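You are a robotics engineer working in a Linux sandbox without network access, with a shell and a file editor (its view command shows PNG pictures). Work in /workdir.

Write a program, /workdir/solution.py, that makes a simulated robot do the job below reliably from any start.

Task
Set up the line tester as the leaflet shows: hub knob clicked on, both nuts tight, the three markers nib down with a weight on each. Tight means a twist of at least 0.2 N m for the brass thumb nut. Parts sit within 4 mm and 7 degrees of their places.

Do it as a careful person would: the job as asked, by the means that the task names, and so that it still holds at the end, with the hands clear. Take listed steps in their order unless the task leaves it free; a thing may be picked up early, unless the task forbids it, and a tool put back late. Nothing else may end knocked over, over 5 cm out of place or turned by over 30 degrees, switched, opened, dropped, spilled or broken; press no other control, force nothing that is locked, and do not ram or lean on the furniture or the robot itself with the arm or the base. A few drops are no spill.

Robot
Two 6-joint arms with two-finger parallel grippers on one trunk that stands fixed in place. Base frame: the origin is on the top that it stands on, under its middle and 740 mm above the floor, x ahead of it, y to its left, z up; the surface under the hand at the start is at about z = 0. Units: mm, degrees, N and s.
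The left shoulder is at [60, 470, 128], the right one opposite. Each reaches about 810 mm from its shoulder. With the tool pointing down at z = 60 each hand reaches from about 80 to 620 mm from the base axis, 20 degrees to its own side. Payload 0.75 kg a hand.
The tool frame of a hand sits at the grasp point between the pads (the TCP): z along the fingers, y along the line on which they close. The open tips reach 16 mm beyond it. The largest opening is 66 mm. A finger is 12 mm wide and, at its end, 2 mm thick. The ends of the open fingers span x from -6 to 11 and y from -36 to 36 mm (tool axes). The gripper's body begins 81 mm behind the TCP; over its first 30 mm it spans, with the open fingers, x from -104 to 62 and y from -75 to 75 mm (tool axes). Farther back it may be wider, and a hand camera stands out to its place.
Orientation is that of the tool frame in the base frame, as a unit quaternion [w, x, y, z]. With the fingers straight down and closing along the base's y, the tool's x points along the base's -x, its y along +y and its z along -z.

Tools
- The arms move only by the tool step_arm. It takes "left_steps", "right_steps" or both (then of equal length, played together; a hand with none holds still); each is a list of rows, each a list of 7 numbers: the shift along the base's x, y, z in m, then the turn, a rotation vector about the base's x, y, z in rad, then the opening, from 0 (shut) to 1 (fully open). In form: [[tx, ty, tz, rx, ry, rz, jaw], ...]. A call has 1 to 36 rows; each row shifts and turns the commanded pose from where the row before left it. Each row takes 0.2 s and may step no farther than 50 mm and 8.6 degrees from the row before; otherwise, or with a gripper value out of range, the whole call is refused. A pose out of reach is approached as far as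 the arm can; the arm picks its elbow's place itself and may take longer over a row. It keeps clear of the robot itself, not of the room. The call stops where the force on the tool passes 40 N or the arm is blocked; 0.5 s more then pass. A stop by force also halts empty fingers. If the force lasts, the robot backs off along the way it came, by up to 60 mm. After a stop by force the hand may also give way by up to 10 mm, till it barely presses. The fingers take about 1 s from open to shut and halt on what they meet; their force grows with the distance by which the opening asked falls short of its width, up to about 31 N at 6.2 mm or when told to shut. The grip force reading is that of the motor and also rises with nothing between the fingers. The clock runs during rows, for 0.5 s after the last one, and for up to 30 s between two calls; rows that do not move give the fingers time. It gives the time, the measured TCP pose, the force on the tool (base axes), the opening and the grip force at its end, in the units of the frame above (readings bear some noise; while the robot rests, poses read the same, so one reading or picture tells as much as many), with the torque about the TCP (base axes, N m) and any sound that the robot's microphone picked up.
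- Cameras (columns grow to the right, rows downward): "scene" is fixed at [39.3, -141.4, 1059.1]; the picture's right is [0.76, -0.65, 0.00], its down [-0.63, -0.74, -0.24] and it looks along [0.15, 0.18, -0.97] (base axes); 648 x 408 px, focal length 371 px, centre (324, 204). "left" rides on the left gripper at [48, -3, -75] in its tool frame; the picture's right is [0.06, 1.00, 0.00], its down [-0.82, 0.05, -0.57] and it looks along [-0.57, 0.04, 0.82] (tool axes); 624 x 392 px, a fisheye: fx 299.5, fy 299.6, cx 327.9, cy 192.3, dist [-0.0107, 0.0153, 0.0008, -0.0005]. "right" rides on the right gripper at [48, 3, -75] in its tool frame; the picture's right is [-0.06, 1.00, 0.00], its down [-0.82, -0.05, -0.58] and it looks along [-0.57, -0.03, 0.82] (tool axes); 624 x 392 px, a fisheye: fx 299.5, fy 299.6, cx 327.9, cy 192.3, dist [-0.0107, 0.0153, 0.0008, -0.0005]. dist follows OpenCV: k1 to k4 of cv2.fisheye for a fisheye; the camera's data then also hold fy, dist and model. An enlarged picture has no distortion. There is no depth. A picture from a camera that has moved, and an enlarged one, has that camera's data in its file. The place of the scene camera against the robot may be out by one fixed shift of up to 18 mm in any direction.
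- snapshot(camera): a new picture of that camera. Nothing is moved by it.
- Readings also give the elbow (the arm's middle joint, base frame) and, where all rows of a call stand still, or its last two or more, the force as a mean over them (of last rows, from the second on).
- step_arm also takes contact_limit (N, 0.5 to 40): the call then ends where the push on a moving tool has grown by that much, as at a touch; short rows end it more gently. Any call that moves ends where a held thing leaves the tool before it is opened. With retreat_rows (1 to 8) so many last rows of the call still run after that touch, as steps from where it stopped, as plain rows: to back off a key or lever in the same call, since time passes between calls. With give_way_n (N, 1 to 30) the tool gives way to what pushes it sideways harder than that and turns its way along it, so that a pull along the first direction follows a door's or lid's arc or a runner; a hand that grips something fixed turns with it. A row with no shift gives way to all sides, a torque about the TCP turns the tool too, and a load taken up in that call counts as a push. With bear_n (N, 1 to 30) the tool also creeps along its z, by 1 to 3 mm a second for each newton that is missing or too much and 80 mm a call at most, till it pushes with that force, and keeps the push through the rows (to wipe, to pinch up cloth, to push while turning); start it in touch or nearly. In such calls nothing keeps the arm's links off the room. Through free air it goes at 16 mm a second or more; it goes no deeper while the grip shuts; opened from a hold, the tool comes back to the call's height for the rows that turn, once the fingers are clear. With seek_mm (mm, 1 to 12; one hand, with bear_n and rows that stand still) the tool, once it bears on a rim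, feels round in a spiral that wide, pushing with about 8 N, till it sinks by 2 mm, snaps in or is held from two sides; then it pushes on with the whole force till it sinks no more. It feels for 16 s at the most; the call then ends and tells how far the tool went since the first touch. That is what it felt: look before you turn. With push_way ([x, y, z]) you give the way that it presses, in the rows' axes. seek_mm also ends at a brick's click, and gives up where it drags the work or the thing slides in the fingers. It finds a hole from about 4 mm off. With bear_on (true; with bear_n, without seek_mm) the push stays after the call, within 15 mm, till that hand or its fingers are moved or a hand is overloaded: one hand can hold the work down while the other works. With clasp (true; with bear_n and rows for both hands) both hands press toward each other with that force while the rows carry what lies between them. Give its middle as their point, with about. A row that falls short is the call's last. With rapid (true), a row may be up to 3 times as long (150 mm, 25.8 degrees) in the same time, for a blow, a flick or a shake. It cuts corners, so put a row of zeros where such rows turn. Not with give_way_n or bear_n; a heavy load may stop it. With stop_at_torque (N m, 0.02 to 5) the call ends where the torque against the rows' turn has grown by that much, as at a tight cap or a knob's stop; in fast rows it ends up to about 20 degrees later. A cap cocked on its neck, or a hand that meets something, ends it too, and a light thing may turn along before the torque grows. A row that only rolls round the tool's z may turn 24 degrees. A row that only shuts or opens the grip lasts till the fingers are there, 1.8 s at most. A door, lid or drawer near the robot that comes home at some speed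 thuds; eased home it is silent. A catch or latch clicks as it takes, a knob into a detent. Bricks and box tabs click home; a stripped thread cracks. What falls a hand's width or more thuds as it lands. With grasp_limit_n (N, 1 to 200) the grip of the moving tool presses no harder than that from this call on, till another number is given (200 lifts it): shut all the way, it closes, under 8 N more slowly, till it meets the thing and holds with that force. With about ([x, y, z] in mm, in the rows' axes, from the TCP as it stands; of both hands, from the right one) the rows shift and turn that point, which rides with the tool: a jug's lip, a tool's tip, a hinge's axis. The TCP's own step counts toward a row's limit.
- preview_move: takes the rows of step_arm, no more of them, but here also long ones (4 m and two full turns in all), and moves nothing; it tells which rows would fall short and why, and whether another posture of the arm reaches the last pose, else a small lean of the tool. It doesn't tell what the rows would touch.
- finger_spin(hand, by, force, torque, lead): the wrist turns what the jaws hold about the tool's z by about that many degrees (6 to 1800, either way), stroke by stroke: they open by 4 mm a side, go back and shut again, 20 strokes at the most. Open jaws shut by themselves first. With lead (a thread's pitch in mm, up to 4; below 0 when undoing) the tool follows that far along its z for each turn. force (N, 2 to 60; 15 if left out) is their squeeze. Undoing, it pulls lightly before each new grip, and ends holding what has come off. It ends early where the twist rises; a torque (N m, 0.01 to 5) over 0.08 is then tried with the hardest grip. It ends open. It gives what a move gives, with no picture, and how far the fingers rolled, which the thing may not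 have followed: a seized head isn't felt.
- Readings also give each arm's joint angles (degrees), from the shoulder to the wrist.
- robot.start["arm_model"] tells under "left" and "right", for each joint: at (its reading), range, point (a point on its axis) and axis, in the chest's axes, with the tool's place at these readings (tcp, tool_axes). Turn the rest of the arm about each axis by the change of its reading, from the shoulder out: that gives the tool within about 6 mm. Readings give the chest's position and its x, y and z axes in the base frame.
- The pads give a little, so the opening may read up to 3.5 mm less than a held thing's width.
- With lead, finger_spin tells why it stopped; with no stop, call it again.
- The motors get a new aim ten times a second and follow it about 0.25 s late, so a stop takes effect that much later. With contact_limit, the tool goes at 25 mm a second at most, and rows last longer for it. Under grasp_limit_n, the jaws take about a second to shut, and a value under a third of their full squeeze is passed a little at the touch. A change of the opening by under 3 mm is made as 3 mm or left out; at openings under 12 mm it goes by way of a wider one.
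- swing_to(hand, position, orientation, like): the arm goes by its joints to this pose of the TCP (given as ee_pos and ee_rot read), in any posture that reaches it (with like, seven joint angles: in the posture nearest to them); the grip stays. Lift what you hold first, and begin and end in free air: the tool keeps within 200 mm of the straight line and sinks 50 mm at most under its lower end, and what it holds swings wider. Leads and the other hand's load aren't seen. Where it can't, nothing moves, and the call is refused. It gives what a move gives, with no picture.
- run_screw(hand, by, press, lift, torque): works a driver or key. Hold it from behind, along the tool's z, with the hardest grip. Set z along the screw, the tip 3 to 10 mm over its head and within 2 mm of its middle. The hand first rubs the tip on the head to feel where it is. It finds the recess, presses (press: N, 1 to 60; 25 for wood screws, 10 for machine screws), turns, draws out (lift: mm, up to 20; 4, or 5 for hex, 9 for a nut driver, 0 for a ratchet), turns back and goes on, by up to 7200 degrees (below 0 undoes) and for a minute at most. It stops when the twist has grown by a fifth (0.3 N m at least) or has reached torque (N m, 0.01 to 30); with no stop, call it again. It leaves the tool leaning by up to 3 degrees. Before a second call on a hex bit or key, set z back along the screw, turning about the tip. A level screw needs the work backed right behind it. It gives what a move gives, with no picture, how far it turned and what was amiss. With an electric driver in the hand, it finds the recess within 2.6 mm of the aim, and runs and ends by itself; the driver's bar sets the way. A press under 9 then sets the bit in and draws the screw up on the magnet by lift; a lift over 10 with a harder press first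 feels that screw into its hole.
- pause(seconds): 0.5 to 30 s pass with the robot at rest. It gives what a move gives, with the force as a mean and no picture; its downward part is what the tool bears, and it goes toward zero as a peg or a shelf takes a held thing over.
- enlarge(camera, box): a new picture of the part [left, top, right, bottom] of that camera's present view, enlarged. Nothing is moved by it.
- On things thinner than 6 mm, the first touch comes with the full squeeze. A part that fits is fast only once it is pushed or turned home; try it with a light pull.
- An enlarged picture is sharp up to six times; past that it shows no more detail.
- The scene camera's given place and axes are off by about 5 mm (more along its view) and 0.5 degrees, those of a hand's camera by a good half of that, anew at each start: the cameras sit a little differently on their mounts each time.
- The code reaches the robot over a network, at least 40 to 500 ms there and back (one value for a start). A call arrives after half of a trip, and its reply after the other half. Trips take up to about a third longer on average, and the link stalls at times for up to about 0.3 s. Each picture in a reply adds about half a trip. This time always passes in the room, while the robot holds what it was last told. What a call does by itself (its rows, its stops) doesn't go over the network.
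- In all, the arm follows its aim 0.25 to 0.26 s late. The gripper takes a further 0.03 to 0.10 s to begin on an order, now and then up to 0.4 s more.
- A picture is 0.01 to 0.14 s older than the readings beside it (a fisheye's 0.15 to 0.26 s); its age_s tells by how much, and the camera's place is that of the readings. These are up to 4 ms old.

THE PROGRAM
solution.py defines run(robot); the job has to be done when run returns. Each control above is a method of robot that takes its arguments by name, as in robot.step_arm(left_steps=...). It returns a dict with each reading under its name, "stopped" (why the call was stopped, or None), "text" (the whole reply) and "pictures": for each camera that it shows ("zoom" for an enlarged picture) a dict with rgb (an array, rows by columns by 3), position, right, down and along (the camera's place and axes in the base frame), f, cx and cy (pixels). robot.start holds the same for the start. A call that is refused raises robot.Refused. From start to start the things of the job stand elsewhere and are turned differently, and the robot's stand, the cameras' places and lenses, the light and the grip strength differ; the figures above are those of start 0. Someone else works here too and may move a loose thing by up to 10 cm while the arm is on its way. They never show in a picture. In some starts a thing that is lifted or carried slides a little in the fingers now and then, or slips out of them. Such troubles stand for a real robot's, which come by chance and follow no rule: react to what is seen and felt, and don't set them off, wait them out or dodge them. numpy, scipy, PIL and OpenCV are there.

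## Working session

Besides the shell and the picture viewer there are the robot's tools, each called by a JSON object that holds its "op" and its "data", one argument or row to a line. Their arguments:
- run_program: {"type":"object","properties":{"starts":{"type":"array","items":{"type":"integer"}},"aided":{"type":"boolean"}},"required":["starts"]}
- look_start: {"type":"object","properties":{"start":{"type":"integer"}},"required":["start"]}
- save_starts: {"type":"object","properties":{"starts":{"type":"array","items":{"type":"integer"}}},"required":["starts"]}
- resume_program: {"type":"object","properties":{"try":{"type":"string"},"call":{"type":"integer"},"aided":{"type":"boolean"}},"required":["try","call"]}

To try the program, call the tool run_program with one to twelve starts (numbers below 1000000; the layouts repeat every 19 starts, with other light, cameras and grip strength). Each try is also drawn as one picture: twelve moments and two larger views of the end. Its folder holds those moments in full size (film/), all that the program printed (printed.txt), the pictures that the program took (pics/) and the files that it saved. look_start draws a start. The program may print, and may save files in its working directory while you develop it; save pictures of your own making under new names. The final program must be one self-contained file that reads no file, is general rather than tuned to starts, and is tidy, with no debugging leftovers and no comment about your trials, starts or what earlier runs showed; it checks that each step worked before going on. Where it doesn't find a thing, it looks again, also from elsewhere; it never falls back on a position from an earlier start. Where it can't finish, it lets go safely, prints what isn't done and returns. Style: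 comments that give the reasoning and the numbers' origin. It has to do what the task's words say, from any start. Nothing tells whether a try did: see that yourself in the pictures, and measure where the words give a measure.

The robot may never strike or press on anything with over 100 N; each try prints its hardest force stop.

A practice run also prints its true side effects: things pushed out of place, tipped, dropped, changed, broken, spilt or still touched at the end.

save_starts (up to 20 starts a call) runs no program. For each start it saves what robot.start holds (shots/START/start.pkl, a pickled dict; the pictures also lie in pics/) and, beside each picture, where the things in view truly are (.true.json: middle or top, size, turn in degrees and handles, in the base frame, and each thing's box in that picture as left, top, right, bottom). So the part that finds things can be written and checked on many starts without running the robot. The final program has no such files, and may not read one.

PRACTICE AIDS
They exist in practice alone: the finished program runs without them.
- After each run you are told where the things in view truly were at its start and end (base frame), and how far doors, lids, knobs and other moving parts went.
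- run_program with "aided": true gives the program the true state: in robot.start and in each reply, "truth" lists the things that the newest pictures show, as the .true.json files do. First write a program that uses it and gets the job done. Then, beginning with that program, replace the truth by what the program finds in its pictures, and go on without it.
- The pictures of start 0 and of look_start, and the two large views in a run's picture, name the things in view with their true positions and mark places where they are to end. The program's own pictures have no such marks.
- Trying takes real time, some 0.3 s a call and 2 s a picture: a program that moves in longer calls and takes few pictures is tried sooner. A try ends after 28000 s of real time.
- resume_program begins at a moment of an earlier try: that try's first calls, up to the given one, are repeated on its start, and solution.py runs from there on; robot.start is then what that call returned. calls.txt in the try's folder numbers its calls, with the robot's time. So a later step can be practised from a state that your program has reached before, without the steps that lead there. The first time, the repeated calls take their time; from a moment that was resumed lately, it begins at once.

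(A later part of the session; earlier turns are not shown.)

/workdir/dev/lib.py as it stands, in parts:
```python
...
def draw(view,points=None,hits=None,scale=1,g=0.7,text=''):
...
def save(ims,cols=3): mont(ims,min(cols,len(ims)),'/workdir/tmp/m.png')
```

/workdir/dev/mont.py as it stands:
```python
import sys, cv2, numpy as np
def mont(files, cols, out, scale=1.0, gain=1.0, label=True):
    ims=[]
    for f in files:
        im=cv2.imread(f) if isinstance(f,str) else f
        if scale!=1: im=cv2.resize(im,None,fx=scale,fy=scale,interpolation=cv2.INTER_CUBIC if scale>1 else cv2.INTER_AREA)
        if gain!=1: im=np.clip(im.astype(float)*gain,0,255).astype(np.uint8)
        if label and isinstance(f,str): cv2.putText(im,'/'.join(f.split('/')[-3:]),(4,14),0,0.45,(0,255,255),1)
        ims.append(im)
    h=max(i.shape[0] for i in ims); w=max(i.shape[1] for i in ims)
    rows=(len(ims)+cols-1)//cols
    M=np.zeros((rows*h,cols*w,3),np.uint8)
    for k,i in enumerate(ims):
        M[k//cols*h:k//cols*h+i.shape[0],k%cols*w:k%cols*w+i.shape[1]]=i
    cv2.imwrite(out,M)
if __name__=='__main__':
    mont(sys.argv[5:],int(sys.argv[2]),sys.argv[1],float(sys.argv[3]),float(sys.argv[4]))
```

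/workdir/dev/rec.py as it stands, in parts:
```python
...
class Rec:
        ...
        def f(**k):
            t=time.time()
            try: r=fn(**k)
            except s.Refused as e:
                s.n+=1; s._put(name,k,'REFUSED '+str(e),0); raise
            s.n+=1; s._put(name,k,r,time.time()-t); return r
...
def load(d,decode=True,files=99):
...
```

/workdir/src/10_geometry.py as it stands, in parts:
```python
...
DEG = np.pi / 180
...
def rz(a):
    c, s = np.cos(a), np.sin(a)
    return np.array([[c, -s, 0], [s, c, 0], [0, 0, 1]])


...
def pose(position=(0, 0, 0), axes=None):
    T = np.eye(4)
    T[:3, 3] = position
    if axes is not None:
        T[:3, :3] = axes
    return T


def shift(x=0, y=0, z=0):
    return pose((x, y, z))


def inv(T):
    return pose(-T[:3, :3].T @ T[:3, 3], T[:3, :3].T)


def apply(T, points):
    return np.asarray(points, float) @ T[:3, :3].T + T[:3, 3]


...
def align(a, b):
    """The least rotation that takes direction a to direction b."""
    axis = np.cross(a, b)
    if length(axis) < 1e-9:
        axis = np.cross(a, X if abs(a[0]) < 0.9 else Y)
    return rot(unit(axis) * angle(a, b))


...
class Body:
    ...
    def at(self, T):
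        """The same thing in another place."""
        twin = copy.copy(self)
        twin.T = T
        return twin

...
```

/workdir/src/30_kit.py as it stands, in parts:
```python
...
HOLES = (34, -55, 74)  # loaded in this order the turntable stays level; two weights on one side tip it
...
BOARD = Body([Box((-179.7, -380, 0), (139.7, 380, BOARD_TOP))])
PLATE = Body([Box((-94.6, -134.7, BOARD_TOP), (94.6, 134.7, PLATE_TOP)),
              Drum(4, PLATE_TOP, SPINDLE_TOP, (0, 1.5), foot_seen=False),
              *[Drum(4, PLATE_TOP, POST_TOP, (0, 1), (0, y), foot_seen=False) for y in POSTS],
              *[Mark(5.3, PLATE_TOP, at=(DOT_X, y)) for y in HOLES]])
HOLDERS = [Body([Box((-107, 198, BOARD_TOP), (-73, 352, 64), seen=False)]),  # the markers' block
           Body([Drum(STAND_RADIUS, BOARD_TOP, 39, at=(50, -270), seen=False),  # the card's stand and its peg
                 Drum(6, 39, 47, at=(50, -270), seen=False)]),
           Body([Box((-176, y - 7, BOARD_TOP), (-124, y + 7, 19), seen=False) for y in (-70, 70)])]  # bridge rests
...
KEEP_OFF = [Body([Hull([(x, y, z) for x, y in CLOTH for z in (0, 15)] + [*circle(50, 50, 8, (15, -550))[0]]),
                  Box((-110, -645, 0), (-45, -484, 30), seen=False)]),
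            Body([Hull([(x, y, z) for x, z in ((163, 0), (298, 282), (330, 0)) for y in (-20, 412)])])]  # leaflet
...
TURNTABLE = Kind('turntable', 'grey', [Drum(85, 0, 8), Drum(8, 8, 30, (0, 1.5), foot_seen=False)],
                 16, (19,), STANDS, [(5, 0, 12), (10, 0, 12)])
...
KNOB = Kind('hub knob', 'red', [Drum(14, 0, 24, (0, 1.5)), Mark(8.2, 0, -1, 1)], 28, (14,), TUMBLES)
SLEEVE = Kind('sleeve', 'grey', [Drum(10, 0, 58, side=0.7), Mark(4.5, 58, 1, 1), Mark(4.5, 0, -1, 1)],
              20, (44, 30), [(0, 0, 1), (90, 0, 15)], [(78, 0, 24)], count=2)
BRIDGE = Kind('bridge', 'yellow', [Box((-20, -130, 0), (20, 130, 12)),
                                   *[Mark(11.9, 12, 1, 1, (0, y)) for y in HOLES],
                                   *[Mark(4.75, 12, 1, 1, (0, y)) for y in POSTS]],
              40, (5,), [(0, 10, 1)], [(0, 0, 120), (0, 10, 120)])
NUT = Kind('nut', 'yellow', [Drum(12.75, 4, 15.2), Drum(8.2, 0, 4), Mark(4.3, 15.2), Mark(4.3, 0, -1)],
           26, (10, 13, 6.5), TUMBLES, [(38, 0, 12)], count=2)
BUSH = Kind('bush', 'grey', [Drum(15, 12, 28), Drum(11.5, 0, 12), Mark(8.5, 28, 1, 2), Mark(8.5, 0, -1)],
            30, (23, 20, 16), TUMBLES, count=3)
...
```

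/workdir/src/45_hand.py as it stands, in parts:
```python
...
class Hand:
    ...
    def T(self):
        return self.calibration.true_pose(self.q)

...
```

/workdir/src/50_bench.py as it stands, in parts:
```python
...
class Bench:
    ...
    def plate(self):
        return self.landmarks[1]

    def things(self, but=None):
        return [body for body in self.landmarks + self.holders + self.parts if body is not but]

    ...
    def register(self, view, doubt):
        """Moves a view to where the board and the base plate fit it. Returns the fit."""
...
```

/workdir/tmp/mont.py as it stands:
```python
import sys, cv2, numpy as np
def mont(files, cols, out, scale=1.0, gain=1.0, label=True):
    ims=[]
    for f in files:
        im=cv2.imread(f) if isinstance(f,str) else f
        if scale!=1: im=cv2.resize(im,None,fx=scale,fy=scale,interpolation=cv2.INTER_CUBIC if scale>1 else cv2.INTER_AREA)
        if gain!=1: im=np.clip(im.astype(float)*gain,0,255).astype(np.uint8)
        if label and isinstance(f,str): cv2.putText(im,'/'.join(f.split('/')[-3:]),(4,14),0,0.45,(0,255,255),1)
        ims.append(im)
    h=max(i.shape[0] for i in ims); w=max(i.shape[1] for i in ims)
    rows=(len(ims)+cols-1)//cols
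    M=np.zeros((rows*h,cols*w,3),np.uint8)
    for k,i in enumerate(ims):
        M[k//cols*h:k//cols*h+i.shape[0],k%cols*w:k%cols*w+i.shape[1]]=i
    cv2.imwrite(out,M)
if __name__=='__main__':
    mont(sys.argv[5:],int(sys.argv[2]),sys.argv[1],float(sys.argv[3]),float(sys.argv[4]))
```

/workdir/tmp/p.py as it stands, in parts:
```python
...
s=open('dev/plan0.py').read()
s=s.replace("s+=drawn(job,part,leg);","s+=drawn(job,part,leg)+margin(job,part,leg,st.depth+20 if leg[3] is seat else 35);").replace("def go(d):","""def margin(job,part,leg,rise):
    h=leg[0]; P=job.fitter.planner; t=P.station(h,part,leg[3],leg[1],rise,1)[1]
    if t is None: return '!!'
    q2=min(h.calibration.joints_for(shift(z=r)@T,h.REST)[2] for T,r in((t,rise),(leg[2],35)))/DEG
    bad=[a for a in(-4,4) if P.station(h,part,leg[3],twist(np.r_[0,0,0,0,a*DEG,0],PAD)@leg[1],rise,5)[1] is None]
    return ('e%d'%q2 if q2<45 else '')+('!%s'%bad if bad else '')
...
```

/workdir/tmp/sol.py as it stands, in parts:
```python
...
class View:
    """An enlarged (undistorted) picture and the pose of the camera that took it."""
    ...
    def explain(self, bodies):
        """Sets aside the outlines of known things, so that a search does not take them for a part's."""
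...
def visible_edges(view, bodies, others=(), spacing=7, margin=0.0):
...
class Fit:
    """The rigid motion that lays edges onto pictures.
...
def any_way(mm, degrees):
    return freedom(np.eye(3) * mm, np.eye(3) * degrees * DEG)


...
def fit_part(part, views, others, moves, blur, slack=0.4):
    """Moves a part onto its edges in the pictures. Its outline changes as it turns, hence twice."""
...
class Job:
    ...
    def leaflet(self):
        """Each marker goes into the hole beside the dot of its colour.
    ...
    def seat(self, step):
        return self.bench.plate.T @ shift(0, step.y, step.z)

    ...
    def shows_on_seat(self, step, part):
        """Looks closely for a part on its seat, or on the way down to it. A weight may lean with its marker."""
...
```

```bash
cd /workdir && cat src/45_hand.py | sed -n 1,259p; grep -n "def fit_part" -A32 src/48_search.py; cat dev/lib.py
```

```text
# ---------------------------------------------------------------------------
# The hand: its shape, its moves and its camera.
# ---------------------------------------------------------------------------

OPEN = 66.0
# Sections through a finger, measured with the other hand's camera: z, the span of x, and the
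# inner and outer face counted from half the opening.
FINGER = np.array([(15.6, -1.5, 8.5, 0, 1.7), (-4.4, -8.7, 11.8, 0.5, 12.2), (-38, -20, 17, 3, 21),
                   (-50, -27, 27, 3, 23), (-78, -19, 19, 3, 23)])
# The fingers' rail, its drive, the two cameras and the wrist.
PALM = [Box((-20, -75, -108), (20, 75, -80)), Box((0, -30, -108), (38, 30, -80)),
        Box((43, -13, -95), (63, 13, -70)), Box((-104, -22, -140), (-55, 22, -92)),
        Box((-33, -33, -230), (33, 33, -108))]
PAD = np.array([2.5, 0, 9])  # where on the pads a part's axis is to lie
TIP = np.array([3.3, 0, 15.8])  # the end of the shut fingers
AHEAD = np.array([0, -0.36, 1])  # in a hand camera's axes, the middle of the band that the fingers leave free


class Trouble(Exception):
    """A step did not go as planned. It is tried again after a fresh look at the bench."""


class NoWay(Trouble):
    """Raised before anything has moved."""


@functools.lru_cache(None)
def gripper(opening):
    """The gripper as solids, to tell what it hides."""
    sections = [[(x, opening / 2 + y, z) for x in (x0 - 1, x1 + 1) for y in (y0 - 0.5, y1 + 1)]
                for z, x0, x1, y0, y1 in FINGER + [1, 0, 0, 0, 0]]
    fingers = [Hull(np.array(a + b) * [1, side, 1]) for a, b in zip(sections, sections[1:]) for side in (-1, 1)]
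    return Body(fingers + [PALM[0], *PALM[3:]])


@functools.lru_cache(None)
def gripper_skin(opening):
    """Points on the gripper, and the room that each wants: none at the tips, 7 mm at the palm."""
    points = []
    for z in (15.6, 12, 8, 4, 0, -4.4, -10, -16, -23, -30, -38, -44, -50, -60, -70):
        x0, x1, y0, y1 = (np.interp(-z, -FINGER[:, 0], FINGER[:, k]) for k in range(1, 5))
        points += [(x, side * (opening / 2 + y), z) for x in np.linspace(x0, x1, 3 if z > 0 else 5)
                   for y in (y0, y1) for side in (-1, 1)]
    for box in PALM:
        grid = np.array(list(itertools.product(*(np.linspace(a, b, int((b - a) / 22) + 2)
                                                 for a, b in zip(box.low, box.high)))))
        points += grid[box.distance(grid) > -1].tolist()
    points = np.array(points)
    return points, np.interp(-points[:, 2], (-16, 10, 80), (0, 1, 7))


def eased(count):
    return (1 - np.cos(np.arange(1, count + 1) * np.pi / count)) / 2


def droop(q):
    """How far the arm's own weight turns each joint past its command (command against reading)."""
    forearm = q[1] + q[2]
    return DEG * np.array([0, 0.8 * np.sin(q[1] + 0.2) + 0.5 * np.sin(forearm) + 0.1, 0.4 * np.sin(forearm),
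                           -0.7 * np.sin(forearm) * np.sin(q[3]) * np.sin(q[4]),
                           0.7 * (np.cos(forearm) * np.sin(q[4]) + np.sin(forearm) * np.cos(q[3]) * np.cos(q[4])), 0])


class Hand:
    """One arm. q is what its joints read, and T where its tool then truly is."""

    DRAG = np.array([0.18, 0.6, 0.28, 0.2, 0.2, 0.2]) * DEG  # friction stops a joint this far short
    REST = np.array([0, -18, 92, 0, 100, 0]) * DEG  # folded up beside the board, the tool 300 mm high
    LEVEL = np.array([0, -25, 135, 0, -25, 0]) * DEG  # the same with the wrist bent up, for the card

    def __init__(self, robot, side):
        self.robot, self.side = robot, side
        self.kinematics = Kinematics(robot.start, side)
        self.calibration = Calibration(self.kinematics)
        self.q = self.kinematics.from_reading(robot.start[side + '_joint angles'])
        self.snaps = 0  # how often a push fit was heard to go home
        self.read(robot.start)
        picture = robot.start['pictures'][side]
        self.lens = Lens(picture)
        self.mount = self.given_mount = inv(self.kinematics.forward(self.q)) @ View(picture).T
        self.jaw, self.trim = OPEN, np.zeros(6)
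        self.part = self.hold = None  # what is in the fingers, and its pose in the tool's frame
        self.source = self.taken_at = None  # its pose and the tool's when it was picked up
        self.lose_track()

    @property
    def T(self):
        return self.calibration.true_pose(self.q)

    @property
    def aim(self):
        return self.calibration.true_pose(self.wanted)

    def read(self, reply):
        axes = Rotation.from_quat(np.roll(reply[self.side + '_ee_rot'], -1)).as_matrix()
        q = self.kinematics.inverse(pose(reply[self.side + '_ee_pos'], axes),
                                    self.kinematics.from_reading(reply[self.side + '_joint angles']))
        self.q = self.q if q is None else q
        self.width = reply[self.side + '_grip_width']
        self.twist = -np.dot(reply[self.side + '_ft_torque'], axes[:, 2])
        self.snaps += bool(re.search('heard.*(snap|click)', reply.get('text', '')))
        return reply

    def lose_track(self):
        """After a stop or a move of the robot's own, its command is known only from the readings."""
        self.wanted, self.heading, self.in_step = self.q, np.zeros(6), False
        self.command = self.kinematics.forward(self.q - droop(self.q))

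    def swing_to(self, q):
        """Rows are relative; this is the one call that sets the command outright."""
        command = self.kinematics.forward(q - droop(q))
        try:
            self.read(self.robot.swing_to(
                hand=self.side, position=command[:3, 3].tolist(), like=self.kinematics.to_reading(q),
                orientation=np.roll(Rotation.from_matrix(command[:3, :3]).as_quat(), 1).tolist()))
        except self.robot.Refused:
            return False
        self.lose_track()
        if length(self.q - q) < 5 * DEG:
            self.wanted, self.command, self.in_step = q, command, True
        return self.in_step

    def get_in_step(self):
        """If this is refused, the estimate is still good to a few mm, which the next approach takes up."""
        return self.in_step or self.swing_to(self.wanted)

    def play(self, rows, **options):
        for k in range(0, len(rows), 36):
            steps = [[*map(float, row), self.jaw / OPEN] for row in rows[k:k + 36]]
            reply = self.read(self.robot.step_arm(**{self.side + '_steps': steps}, **options))
            if reply['stopped'] or 'out of reach' in reply['text']:
                self.lose_track()
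                if 'torque grew' in reply['text']:
                    break
                if self.part and 'left the tool' in reply['text']:
                    self.part.T, self.part = self.T @ self.hold, None
                raise Trouble(f'the {self.side} arm stopped: {reply["stopped"] or "out of reach"}')
        return reply

    def follow(self, postures, still=1):
        """Goes through the postures, one a row, with the command set ahead by droop and friction."""
        rows = []
        for q in postures:
            self.heading = np.clip(self.heading + (q - self.wanted) / (0.1 * DEG), -1, 1)
            command = self.kinematics.forward(q - droop(q) + self.heading * self.DRAG + self.trim)
            step = difference(command, self.command)
            count = int(max(length(step[:3]) / 48, length(step[3:]) / (8.4 * DEG))) + 1
            rows += [step * [1e-3, 1e-3, 1e-3, 1, 1, 1] / count] * count
            self.wanted, self.command = q, command
        return self.play(rows + [np.zeros(6)] * still)

    def swing(self, a, b, pace=22):
        """Postures from a to b, on average about pace mm apart at the hand, slow at both ends."""
        span = length((b - a) * [450, 450, 350, 200, 200, 220])
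        return [a + (b - a) * share for share in eased(int(span / pace) + 2)] if span > 0.5 else []

    def joints_for(self, T, near=None):
        q = self.calibration.joints_for(T, self.wanted if near is None else near)
        if self.kinematics.room(q) < -3:
            raise Trouble(f'a pose is out of the {self.side} arm\'s reach')
        return q

    def glide(self, T, pace=8, still=1):
        """Moves the tool straight to T."""
        start = self.aim
        step = difference(T, start)
        count = int((length(step[:3]) + 150 * length(step[3:])) / pace) + 2
        return self.follow([self.joints_for(between(start, T, share)) for share in eased(count)], still)

    def approach(self, T, run_up=12):
        """Comes down to T from run_up mm above it, and returns by how much the tool missed it.

        A joint with friction ends in the same place only if it comes from the same side. So each
        gets a short run-up in the sense in which it is to go on, and what it misses by is added
        to its command from then on.
        """
        q = self.joints_for(T)
        run = q - self.joints_for(shift(z=run_up) @ T, q)
        run = np.where(run < 0, -1, 1) * np.maximum(np.abs(run), 0.4 * DEG)
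        self.follow(self.swing(self.wanted, q - run, 14) + [q - run * rest for rest in (1, 0.6, 0.3, 0.1, 0)], 2)
        # Only part of it: the encoders count in steps of 0.09 degrees, which is 0.7 mm at the hand.
        self.trim = np.clip(self.trim + 0.6 * (q - self.q), -2 * DEG, 2 * DEG)
        return difference(self.T, T)

    def slacken(self):
        """Takes the allowance for friction out of the command, so that the arm follows what it holds."""
        self.heading = np.zeros(6)
        self.follow([self.wanted], 0)

    def roll(self, turn, pace=23, still=0, **options):
        """Turns the last joint alone, pace degrees a row. Returns whether it got there before a twist stopped it."""
        count, axis = int(abs(turn) / DEG / pace) + 1, self.command[:3, 2]
        self.command, self.wanted = self.command @ pose(axes=rz(turn)), self.wanted + turn * np.eye(6)[5]
        rows = [np.r_[0, 0, 0, axis * turn / count]] * count + [np.zeros(6)] * still
        return not self.play(rows, **options)['stopped']

    def set_jaw(self, opening):
        self.jaw = float(np.clip(opening, 0, OPEN))
        return self.play([np.zeros(6)] * 2)

    def body(self):
        return gripper(round(self.width)).at(self.T)

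    def links(self):
        """The upper arm and the forearm, as generous drums."""
        joints = [self.kinematics.shoulder, *self.kinematics.chain(self.q)[:2]]
        return [LINK.at(pose(a, align(Z, b - a))) for a, b in zip(joints, joints[1:])]

    def skin(self, q, opening):
        """Points on the gripper, in the forearm and in the upper arm's crook, and the room that each wants."""
        T = self.calibration.true_pose(q)
        points, room = gripper_skin(round(opening))
        forearm = np.linspace(self.kinematics.chain(q)[0], apply(T, -HAND * Z), 9)
        crook = apply(self.calibration.upper_arm(q), [UPPER_ARM * Z + side * 28 * Y for side in (-1, 1)])
        return np.vstack([apply(T, points), forearm, crook]), np.r_[room, np.full(9, 50), 30, 30]

    def look(self, point, radius):
        """A picture of so many mm round a point."""
        local = apply(inv(self.T @ self.mount), point)
        return self.picture(local, np.clip(radius / max(local[2], 1), 0.17, 0.95))

    def picture(self, direction, half):
        view = View(self.robot.enlarge(camera=self.side, box=self.lens.box(direction, half))['pictures']['zoom'])
        q = self.kinematics.inverse(view.T @ inv(self.given_mount), self.q)
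        self.q = self.q if q is None else q
        self.calibration.move_to(self.q)
        return self.place(view)

    def place(self, view):
        view.T = self.T @ self.mount
        if self.part:
            self.part.T = self.T @ self.hold
        view.screens = [self.body()]
        return view

    def find_own_fingers(self):
        """The camera sits some mm off its given place; the fingertips' outline tells where."""
        sights = []
        for opening in (20, OPEN):
            self.set_jaw(opening)
            view = self.look(apply(self.T, 10 * Z), 52)
            view.T = self.given_mount
            near, far = (np.array([x, self.width / 2 - 0.16, 15.6]) for x in (8.5, -1.5))
            outer = near + 1.7 * Y
            outline = [(near, far), (near, outer), (far, far + (-7.2, 2, -20)), (outer, outer + (3.3, 10.5, -20))]
            edges = [line(a * (1, side, 1), b * (1, side, 1), 1.2) for a, b in outline for side in (-1, 1)]
            sights.append((view, *map(np.vstack, zip(*edges))))
        fits = []
        for offset in itertools.product((-2.5, 0, 2.5), (-2.5, 0, 2.5), (-2, 2)):
            start = pose(self.given_mount[:3, :3] @ offset)
            fit = Fit([(v, apply(start, p), t) for v, p, t in sights], any_way(3, 0.1), self.given_mount[:3, 3], 7)
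            fits.append((fit.share, fit.motion @ start))
        share, motion = max(fits, key=lambda entry: entry[0])
        if share > 0.7:
            self.mount = inv(motion) @ self.given_mount
        return share > 0.7


LINK = Body([Drum(55, -40, 340, seen=False)])
102:def fit_part(part, views, others, moves, blur, slack=0.4):
103-    """Moves a part onto its edges in the pictures. Its outline changes as it turns, hence twice."""
104-    for width in (blur, min(blur, 5 * slack)):
105-        sights = [(view, *visible_edges(view, [part], others, spacing=5, margin=0.7)) for view in views]
106-        fit = Fit(sights, moves, part.centre, width, slack * (len(views) > 1))
107-        part.T = fit.motion @ part.T
108-    return fit
109-
110-
111-def refit(part, view, others, moves):
112-    """Fits a part in one close-up: from where it is believed to be, else from the best of many starts."""
113-    believed, about = part.T, part.centre
114-    points, tangents = visible_edges(view, [part], others, spacing=12)
115-    fits = [(0, fit_part(part, [view], others, moves, 3), part.T)]
116-    if fits[0][1].share < 0.8 and len(points):
117-        # Half of the starts only shift the part, since that is the likelier error.
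118-        amounts = np.random.default_rng(0).normal(size=(3000, len(moves)))
119-        amounts[::2, 3:] = 0
120-        motions, surprise = amounts @ moves, 0.004 * (amounts ** 2).sum(1)
121-        moved = points + motions[:, None, :3] + np.cross(motions[:, None, 3:], points - about)
122-        scores = edge_scores(view, edge_maps(view, 4), view.project(moved), view.normals(points, tangents)[1])
123-        for k in np.argsort(surprise - np.average(scores, 1, np.linalg.norm(tangents, axis=1)))[:4]:
124-            part.T = twist(motions[k], about) @ believed
125-            fits.append((0.02 + surprise[k], fit_part(part, [view], others, moves, 3), part.T))
126-    # Edges that a shift hides behind a finger count as missed.
127-    least = max(fits[0][1].count, 1)
128-    _, fit, part.T = max(fits, key=lambda entry: entry[1].hits.sum() / max(entry[1].count, least) - entry[0])
129-    return fit
130-
131-
132-def leeway(part, mm):
133-    """How a resting part may differ from where it is believed to be."""
134-    axis = part.T[:3, 2]
"""dev: load the src pieces into one namespace"""
import glob,sys
sys.path.insert(0,'/workdir/dev')
from rec import *
from mont import mont
for _f in sorted(glob.glob('/workdir/src/*.py')):
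    exec(compile(open(_f).read(),_f,'exec'))
np.set_printoptions(precision=2,suppress=True,linewidth=200)
def draw(view,points=None,hits=None,scale=1,g=0.7,text=''):
    im=np.clip(255*(view.rgb[...,::-1]/np.percentile(view.rgb,99.5))**g,0,255).astype(np.uint8)
    im=cv2.resize(im,None,fx=scale,fy=scale,interpolation=cv2.INTER_CUBIC if scale>=1 else cv2.INTER_AREA)
    if points is not None and len(points):
        for k,p in enumerate(np.clip((view.project(points)+.5)*scale-.5,-99,9999)):
            c=(0,255,0) if hits is None or hits[k]>0.4 else (0,0,255)
            cv2.circle(im,(int(round(p[0]*16)),int(round(p[1]*16))),12,c,-1,cv2.LINE_AA,4)
    cv2.putText(im,text,(4,14),0,0.5,(0,255,255),1)
    return im
def save(ims,cols=3): mont(ims,min(cols,len(ims)),'/workdir/tmp/m.png')
```

```bash
cd /workdir && cat > dev/ends.py <<'E'
# run: frame y0, plate (x,y,yaw deg), bushes (blue, red, black), weights (blue, red, black)
ENDS={
'037_start64':(70,(358,69.3,0),[(357,103),(357,15),(358,143)],[(355,103),(358,17),(356,143)]),
'037_start65':(70,(353,72.4,1.5),[(352,107),(355,18),(352,147)],[(350,105),(354,20),(353,145)]),
'037_start63':(70,(358,70.5,0),[(358,105),(358,16),(359,145)],[(360,105),(356,14),(359,147)]),
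'037_start47':(70,(358,70.3,0.1),[(358,104),(359,16),(357,144)],[(358,103),(362,15),(355,144)]),
'038_start49':(-30,(357.7,-29.5,-0.2),[(359,4),(358,-85),(359,45)],[(359,2),(359,-84),(361,44)]),
'038_start50':(-30,(359,-30,0),[(359,4),(359,-86),(360,43)],[(359,7),(360,-89),(362,41)]),
'038_start52':(-30,(357.7,-29.5,-0.2),[(358,4),(357,-85),(359,44)],[(358,3),(355,-83),(360,43)]),
'038_start53':(70,(356.3,68.2,0),[(358,102),(357,14),(358,142)],[(360,101),(354,16),(359,140)]),
}
E
cat > dev/lean.py <<'E'
"""offline: last review of plain runs; cache registered close views"""
import sys,json,os,pickle
from lib import *
from ends import ENDS
from PIL import Image
class B(Bench):
    def __init__(s): pass
def pic(f):
    j=json.load(open(f)); j['rgb']=np.array(Image.open(f[:-5]+'.png').convert('RGB')); return j
def world(run):
    y0,(x,y,yaw),*_=ENDS[run]
    b=B(); b.frame=shift(359,y0,0); P=pose((x,y,0),rz(yaw*DEG))
    b.landmarks=[BOARD.at(b.frame),PLATE.at(P)]; b.holders=[h.at(b.frame) for h in HOLDERS+KEEP_OFF]; b.parts=[]
    b.dots=collections.Counter({(h,c):1 for h,c in zip(HOLES,('blue','red','grey'))})
    j=Job.__new__(Job); j.bench=b; j.steps=j.leaflet()
    for st in j.steps:
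        st.part=st.kind.at(j.seat(st)); st.part.mounted=True; b.parts.append(st.part)
    return j
def closeups(run,j):
    fs=sorted(glob.glob('/workdir/runs/%s/pics/*_zoom.json'%run),key=lambda f:int(os.path.basename(f).split('_')[0]))[-18:]
    cache='/workdir/tmp/lean_%s.pkl'%run
    if not os.path.exists(cache):
        out=[]
        for w in fs[::2]:
            v=View(pic(w)); given=v.T; assert v.f<345,w
            fit=j.bench.register(v,(v.eye,any_way(8,3)))
            fit=j.bench.register(v,(v.eye,any_way(3,.5)))
            out.append((v.T@inv(given),fit and fit.share))
        pickle.dump(out,open(cache,'wb'))
    out=pickle.load(open(cache,'rb')); views=[]
    for p,(M,share) in zip(fs[1::2],out):
        v=View(pic(p)); v.T=M@v.T; v.share=share; views.append(v)
    return views
if __name__=='__main__':
  for run in sys.argv[1:] or ENDS:
    j=world(run); views=closeups(run,j); print(run,[round(v.share or 0,2) for v in views])
    ims=[]
    for k,st in enumerate(j.steps[-3:]):
        vs=views[3*k:3*k+3]; j.bench.close_views=lambda part:vs
        ok=j.shows_on_seat(st,st.part); seat=j.seat(st)
        print('  ',ok,'ev %.0f'%st.part.evidence,'measured',apply(inv(seat),st.part.centre)[:2],'true/plate',np.array(ENDS[run][3][k])-seat[:2,3],'true/bush',np.array(ENDS[run][3][k])-ENDS[run][2][k])
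        for v in vs:
            v.explained[:]=0
            ims.append(draw(v,visible_edges(v,j.bench.parts+[j.bench.plate])[0],scale=.66))
    save(ims)
E
time dev/py dev/lean.py
```

```text
037_start64 [np.float64(0.69), np.float64(0.68), np.float64(0.72), np.float64(0.64), np.float64(0.64), np.float64(0.66), np.float64(0.6), np.float64(0.58), np.float64(0.68)]
   True ev 34 measured [-2.89  0.44] true/plate [-3.  -0.3] true/bush [-2  0]
   True ev 42 measured [1.11 1.75] true/plate [0.  2.7] true/bush [1 2]
   True ev 32 measured [-0.76 -0.37] true/plate [-2.  -0.3] true/bush [-2  0]
037_start65 [np.float64(0.81), np.float64(0.71), np.float64(0.76), np.float64(0.66), np.float64(0.68), np.float64(0.69), np.float64(0.82), np.float64(0.67), np.float64(0.7)]
   True ev 47 measured [-2.81 -1.23] true/plate [-2.11 -1.39] true/bush [-2 -2]
   True ev 57 measured [-0.9   1.11] true/plate [-0.44  2.58] true/bush [-1  2]
   True ev 44 measured [ 1.52 -1.94] true/plate [ 1.94 -1.37] true/bush [ 1 -2]
037_start63 [np.float64(0.74), np.float64(0.66), np.float64(0.69), np.float64(0.61), np.float64(0.59), np.float64(0.65), np.float64(0.67), np.float64(0.47), np.float64(0.65)]
   True ev 37 measured [ 1.47 -0.18] true/plate [2.  0.5] true/bush [2 0]
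   True ev 38 measured [-2.42 -1.42] true/plate [-2.  -1.5] true/bush [-2 -2]
   False ev -0 measured [3.51 2.28] true/plate [1.  2.5] true/bush [0 2]
037_start47 [np.float64(0.77), np.float64(0.66), np.float64(0.71), np.float64(0.61), np.float64(0.6), np.float64(0.63), np.float64(0.81), np.float64(0.63), np.float64(0.67)]
   True ev 40 measured [ 0.06 -1.81] true/plate [ 0.06 -1.3 ] true/bush [ 0 -1]
   True ev 49 measured [ 3.01 -0.79] true/plate [ 3.9 -0.3] true/bush [ 3 -1]
   True ev 49 measured [-3.   -0.21] true/plate [-2.87 -0.3 ] true/bush [-2  0]
038_start49 [np.float64(0.77), np.float64(0.67), np.float64(0.71), np.float64(0.77), np.float64(0.63), np.float64(0.75), np.float64(0.68), np.float64(0.44), np.float64(0.81)]
   True ev 40 measured [ 0.9  -2.78] true/plate [ 1.18 -2.5 ] true/bush [ 0 -2]
   True ev 54 measured [0.99 1.08] true/plate [1.49 0.5 ] true/bush [1 1]
   True ev 11 measured [ 1.6  -0.83] true/plate [ 3.04 -0.5 ] true/bush [ 2 -1]
038_start50 [np.float64(0.76), np.float64(0.79), np.float64(0.78), np.float64(0.76), np.float64(0.74), np.float64(0.63), np.float64(0.67), np.float64(0.77), np.float64(0.74)]
   True ev 42 measured [-0.4   2.98] true/plate [0. 3.] true/bush [0 3]
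   True ev 38 measured [ 1.56 -2.89] true/plate [ 1. -4.] true/bush [ 1 -3]
   True ev 45 measured [ 1.82 -2.02] true/plate [ 3. -3.] true/bush [ 2 -2]
038_start52 [np.float64(0.87), np.float64(0.77), np.float64(0.84), np.float64(0.77), np.float64(0.8), np.float64(0.78), np.float64(0.66), 0, np.float64(0.59)]
   True ev 41 measured [-0.6  -1.33] true/plate [ 0.18 -1.5 ] true/bush [ 0 -1]
   True ev 48 measured [-2.29  1.21] true/plate [-2.51  1.5 ] true/bush [-2  2]
   False ev 4 measured [12.16  1.13] true/plate [ 2.04 -1.5 ] true/bush [ 1 -1]
038_start53 [np.float64(0.75), np.float64(0.67), np.float64(0.45), np.float64(0.61), np.float64(0.59), np.float64(0.61), np.float64(0.75), np.float64(0.66), np.float64(0.69)]
   True ev 18 measured [ 3.16 -1.47] true/plate [ 3.7 -1.2] true/bush [ 2 -1]
   True ev 45 measured [-2.5   1.28] true/plate [-2.3  2.8] true/bush [-3  2]
   True ev 38 measured [ 0.66 -2.25] true/plate [ 2.7 -2.2] true/bush [ 1 -2]
real	1m36.759s
user	1m35.665s
sys	0m0.534s
```

View /workdir/tmp/m.png

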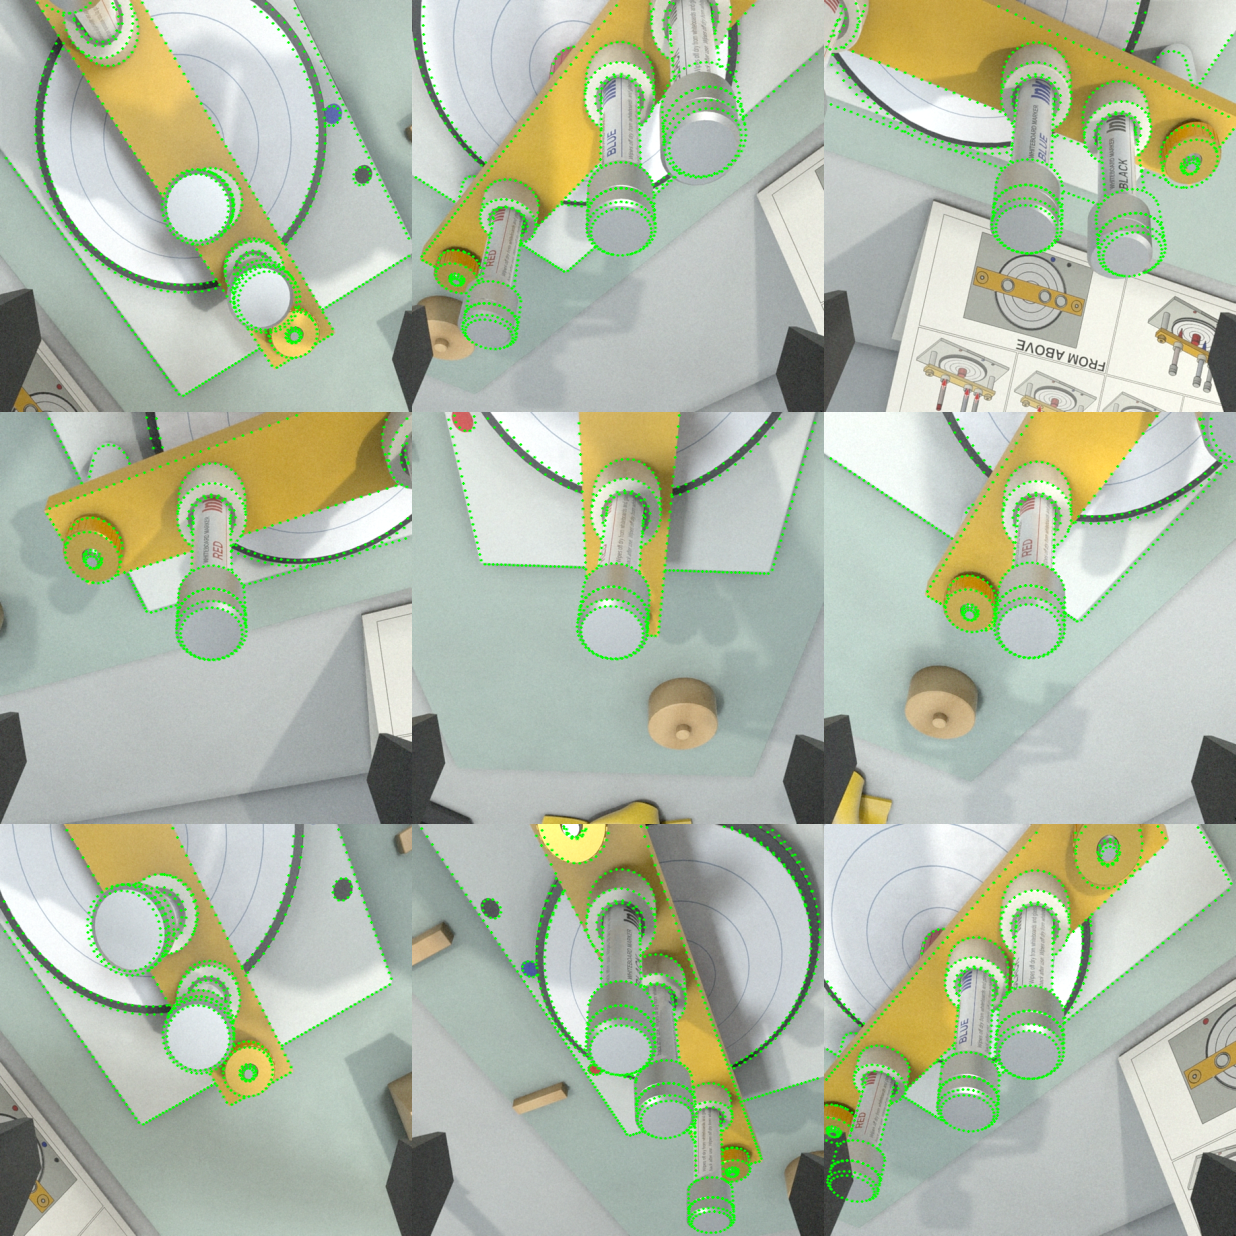

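```bash
cd /workdir && cat > dev/lean2.py <<'E'
from lean import *
def tie(view,refs,b,about,mm,deg,blur):
    sight=(view,*visible_edges(view,refs,[o for o in b.things() if o not in refs],margin=1))
    f=Fit([sight],any_way(mm,deg),about,blur); view.T=inv(f.motion)@view.T; return f
def weigh(j,st,vs):
    b=j.bench; part=st.part; seat=j.seat(st)
    def leaning(foot): return pose(foot, align(Z, foot - seat[:3, 3] + 69 * Z))
    guesses=[seat]+[leaning(apply(seat,(x,y,0))) for x in (-2,2) for y in (-2,2)]
    fits=[]
    for v in vs: v.explain(b.things(part))
    for g in map(part.at,guesses):
        fits.append((fit_part(g,vs,b.things(part),any_way(2,2),7,0.4),g.T))
    for v in vs: v.explained[:]=0
    fit,T=max(fits,key=lambda e:e[0].evidence)
    return apply(inv(seat),apply(T,11*Z)),apply(inv(seat),apply(leaning(T[:3,3]),11*Z)),fit.evidence/3**.5
res=collections.defaultdict(list)
for run in sys.argv[1:] or ENDS:
    j=world(run); b=j.bench; views=closeups(run,j)
    P=lambda *k:[s.part for s in j.steps if s.kind in k]
    everything=[b.plate]+P(TURNTABLE,KNOB,SLEEVE,NUT,BRIDGE,BUSH)
    for v in views:   # stand-in for the live calibration
        for blur in (8,4): tie(v,everything+[b.landmarks[0]],b,b.plate.centre+60*Z,5,1.5,blur)
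    T0=[v.T for v in views]
    for name,refs,mm,deg in (('bush',P(BRIDGE,BUSH),1.5,.2),('rigid',[b.plate]+P(NUT),1.5,.2),('rigid.5',[b.plate]+P(NUT),1.5,.5),('low',[b.plate]+P(NUT,TURNTABLE,KNOB),1.5,.5),('all',everything,1.5,.5)):
        s=''
        for k,st in enumerate(j.steps[-3:]):
            vs=views[3*k:3*k+3]
            for v,T in zip(vs,T0[3*k:]): v.T=T; tie(v,refs,b,st.part.centre,mm,deg,5)
            m,m2,ev=weigh(j,st,vs); true=np.array(ENDS[run][3][k])-j.seat(st)[:2,3]
            res[name].append(m[:2]-true); res[name+'/foot'].append(m2[:2]-true); s+=' %s z%.1f e%.0f'%(m[:2]-true,m[2]-11,ev)
        print(run[-2:],'%-8s'%name,s)
for n,r in res.items():
    r=np.array(r); print(n,'mean',r.mean(0),'rms',np.sqrt((r**2).mean(0)),'max',np.abs(r).max(0))
E
time dev/py dev/lean2.py
```

```text
64 bush      [0.71 0.85] z1.5 e34 [ 0.97 -0.4 ] z1.1 e43 [1.13 0.53] z0.7 e37
64 rigid     [-0.21  0.49] z0.5 e34 [0.54 0.19] z0.5 e42 [-0.19  0.05] z0.1 e38
64 rigid.5   [-0.35  0.66] z0.3 e32 [0.47 0.46] z0.2 e44 [-0.24  0.05] z-0.1 e39
64 low       [-0.53  0.76] z0.4 e32 [-0.05  0.78] z0.9 e46 [-0.22  0.07] z-0.1 e40
64 all       [0.58 0.56] z0.7 e37 [ 0.87 -0.13] z0.9 e45 [0.73 0.24] z0.2 e34
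65 bush      [-0.69 -0.13] z1.1 e47 [-0.7  -1.43] z1.0 e57 [-0.4  -0.88] z0.4 e41
65 rigid     [-0.41  0.18] z-0.0 e44 [-0.14 -0.59] z0.3 e55 [ 0.05 -0.39] z0.7 e40
65 rigid.5   [-0.5  0.6] z-0.1 e42 [ 0.01 -0.23] z-0.1 e55 [ 0.08 -0.35] z0.7 e41
65 low       [-0.79  1.26] z0.3 e41 [-0.59  0.72] z1.0 e61 [-0.1  -0.29] z0.8 e42
65 all       [-0.47 -0.36] z0.5 e47 [-0.42 -1.33] z0.4 e59 [-0.1  -0.72] z0.9 e37
63 bush      [-0.7  -0.82] z0.1 e38 [-0.44  0.25] z0.5 e38 [ 1.94 -0.25] z2.9 e0
63 rigid     [-0.37 -0.2 ] z0.2 e38 [-0.79  0.49] z0.4 e40 [ 2.7  -0.16] z2.5 e-5
63 rigid.5   [-0.29  0.22] z0.1 e36 [-0.57  0.67] z0.2 e41 [ 2.51 -0.54] z2.1 e-8
63 low       [-0.71  0.61] z0.6 e37 [-1.21  1.32] z1.2 e41 [ 2.62 -0.13] z2.4 e-8
63 all       [-0.61 -0.64] z0.4 e40 [-0.78  0.4 ] z0.5 e39 [ 1.78 -0.03] z2.5 e7
47 bush      [ 0.05 -0.52] z1.0 e36 [-1.22 -0.4 ] z1.3 e49 [-0.1  -0.01] z0.2 e43
47 rigid     [ 0.17 -0.45] z0.4 e35 [-0.35 -0.06] z0.6 e44 [-0.67 -0.06] z0.6 e41
47 rigid.5   [ 0.1  -0.18] z0.5 e34 [-0.07  0.33] z0.3 e43 [-0.69 -0.06] z0.6 e41
47 low       [-0.11  0.11] z0.7 e36 [-0.36  1.09] z1.1 e43 [-0.73 -0.02] z0.6 e40
47 all       [ 0.08 -0.67] z0.8 e37 [-0.84 -0.22] z1.0 e48 [-0.39 -0.07] z0.5 e39
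49 bush      [-0.91 -0.09] z0.1 e39 [-0.81  0.75] z0.7 e50 [-2.    0.23] z1.1 e16
49 rigid     [0.08 0.72] z0.6 e39 [-0.05  0.44] z0.1 e47 [-0.17  0.8 ] z1.6 e16
49 rigid.5   [0.35 0.94] z0.4 e38 [0.01 0.39] z-0.0 e47 [-0.09  0.85] z1.9 e18
49 low       [-0.43  0.29] z1.6 e36 [-0.09  0.25] z0.3 e45 [-0.46  0.57] z1.6 e16
49 all       [-1.1   0.11] z0.4 e39 [-0.96  0.63] z0.5 e48 [-1.81  0.61] z1.6 e10
50 bush      [-0.53  0.04] z0.5 e43 [0.19 1.46] z-0.2 e39 [-1.22  1.21] z1.2 e46
50 rigid     [0.02 0.32] z0.6 e42 [0.18 0.51] z1.0 e39 [-0.26  0.04] z0.3 e41
50 rigid.5   [0.12 0.54] z0.4 e42 [0.26 0.5 ] z0.8 e39 [-0.22 -0.01] z0.3 e41
50 low       [-0.69 -0.38] z1.4 e44 [0.15 0.43] z0.9 e41 [-0.37 -0.14] z0.6 e38
50 all       [-0.46  0.36] z0.4 e43 [0.  1.1] z0.8 e36 [-0.68  0.95] z0.3 e46
52 bush      [-0.78  0.22] z1.2 e39 [ 0.06 -0.35] z0.4 e47 [-0.47  4.67] z-0.2 e-19
52 rigid     [-0.6 -0.1] z0.6 e41 [ 0.13 -0.52] z-0.0 e44 [1.36 2.9 ] z4.4 e-4
52 rigid.5   [-0.46 -0.48] z0.5 e40 [ 0.14 -0.6 ] z-0.1 e43 [0.73 2.85] z3.9 e3
52 low       [-0.8  -0.66] z1.0 e41 [ 0.03 -0.65] z0.0 e43 [0.55 2.89] z4.3 e2
52 all       [-1.29  0.01] z1.1 e42 [-0.31 -0.4 ] z0.4 e47 [0.15 4.01] z4.4 e-5
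53 bush      [-1.79  0.06] z1.7 e30 [-0.74 -1.48] z0.6 e48 [-2.36 -0.  ] z0.9 e37
53 rigid     [-0.24 -0.69] z0.5 e30 [-0.37 -0.77] z0.5 e48 [-0.74 -0.78] z0.8 e35
53 rigid.5   [ 0.07 -0.57] z0.3 e27 [-0.13 -0.28] z0.4 e48 [-0.66 -0.8 ] z0.7 e35
53 low       [-0.05 -0.38] z0.4 e26 [-0.23  0.06] z0.9 e49 [-0.69 -0.79] z0.8 e34
53 all       [-1.83 -0.23] z1.4 e30 [-1.14 -1.09] z0.8 e49 [-2.23 -0.11] z0.7 e38
bush mean [-0.45  0.15] rms [1.06 1.18] max [2.36 4.67]
bush/foot mean [-0.42  0.15] rms [1.1  1.32] max [2.51 5.55]
rigid mean [-0.01  0.1 ] rms [0.72 0.75] max [2.7 2.9]
rigid/foot mean [0.15 0.03] rms [0.99 0.69] max [3.64 2.48]
rigid.5 mean [0.02 0.21] rms [0.62 0.77] max [2.51 2.85]
rigid.5/foot mean [0.13 0.15] rms [0.73 0.73] max [2.98 2.43]
low mean [-0.24  0.32] rms [0.74 0.85] max [2.62 2.89]
low/foot mean [-0.17  0.29] rms [0.84 0.82] max [3.27 2.44]
all mean [-0.47  0.12] rms [1.01 1.01] max [2.23 4.01]
all/foot mean [-0.43  0.08] rms [1.03 0.94] max [2.25 3.65]
real	0m36.732s
user	0m36.599s
sys	0m0.120s
```

```bash
cd /workdir && cat > tmp/l3.py <<'E'
from lean import *
ims=[]
for run in ('037_start63','038_start52','038_start49'):
    j=world(run); b=j.bench; views=closeups(run,j)
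    fs=sorted(glob.glob('/workdir/runs/%s/pics/*_zoom.json'%run),key=lambda f:int(os.path.basename(f).split('_')[0]))[-18:]
    M=pickle.load(open('/workdir/tmp/lean_%s.pkl'%run,'rb'))[7][0]
    w=View(pic(fs[14])); w.T=M@w.T
    ims.append(draw(w,visible_edges(w,b.landmarks,b.parts)[0],scale=.66))
    ims.append(draw(views[7],visible_edges(views[7],b.parts+[b.plate])[0],scale=.66))
save(ims[::2]+ims[1::2])
E
dev/py tmp/l3.py
```

```text
(no output)
```

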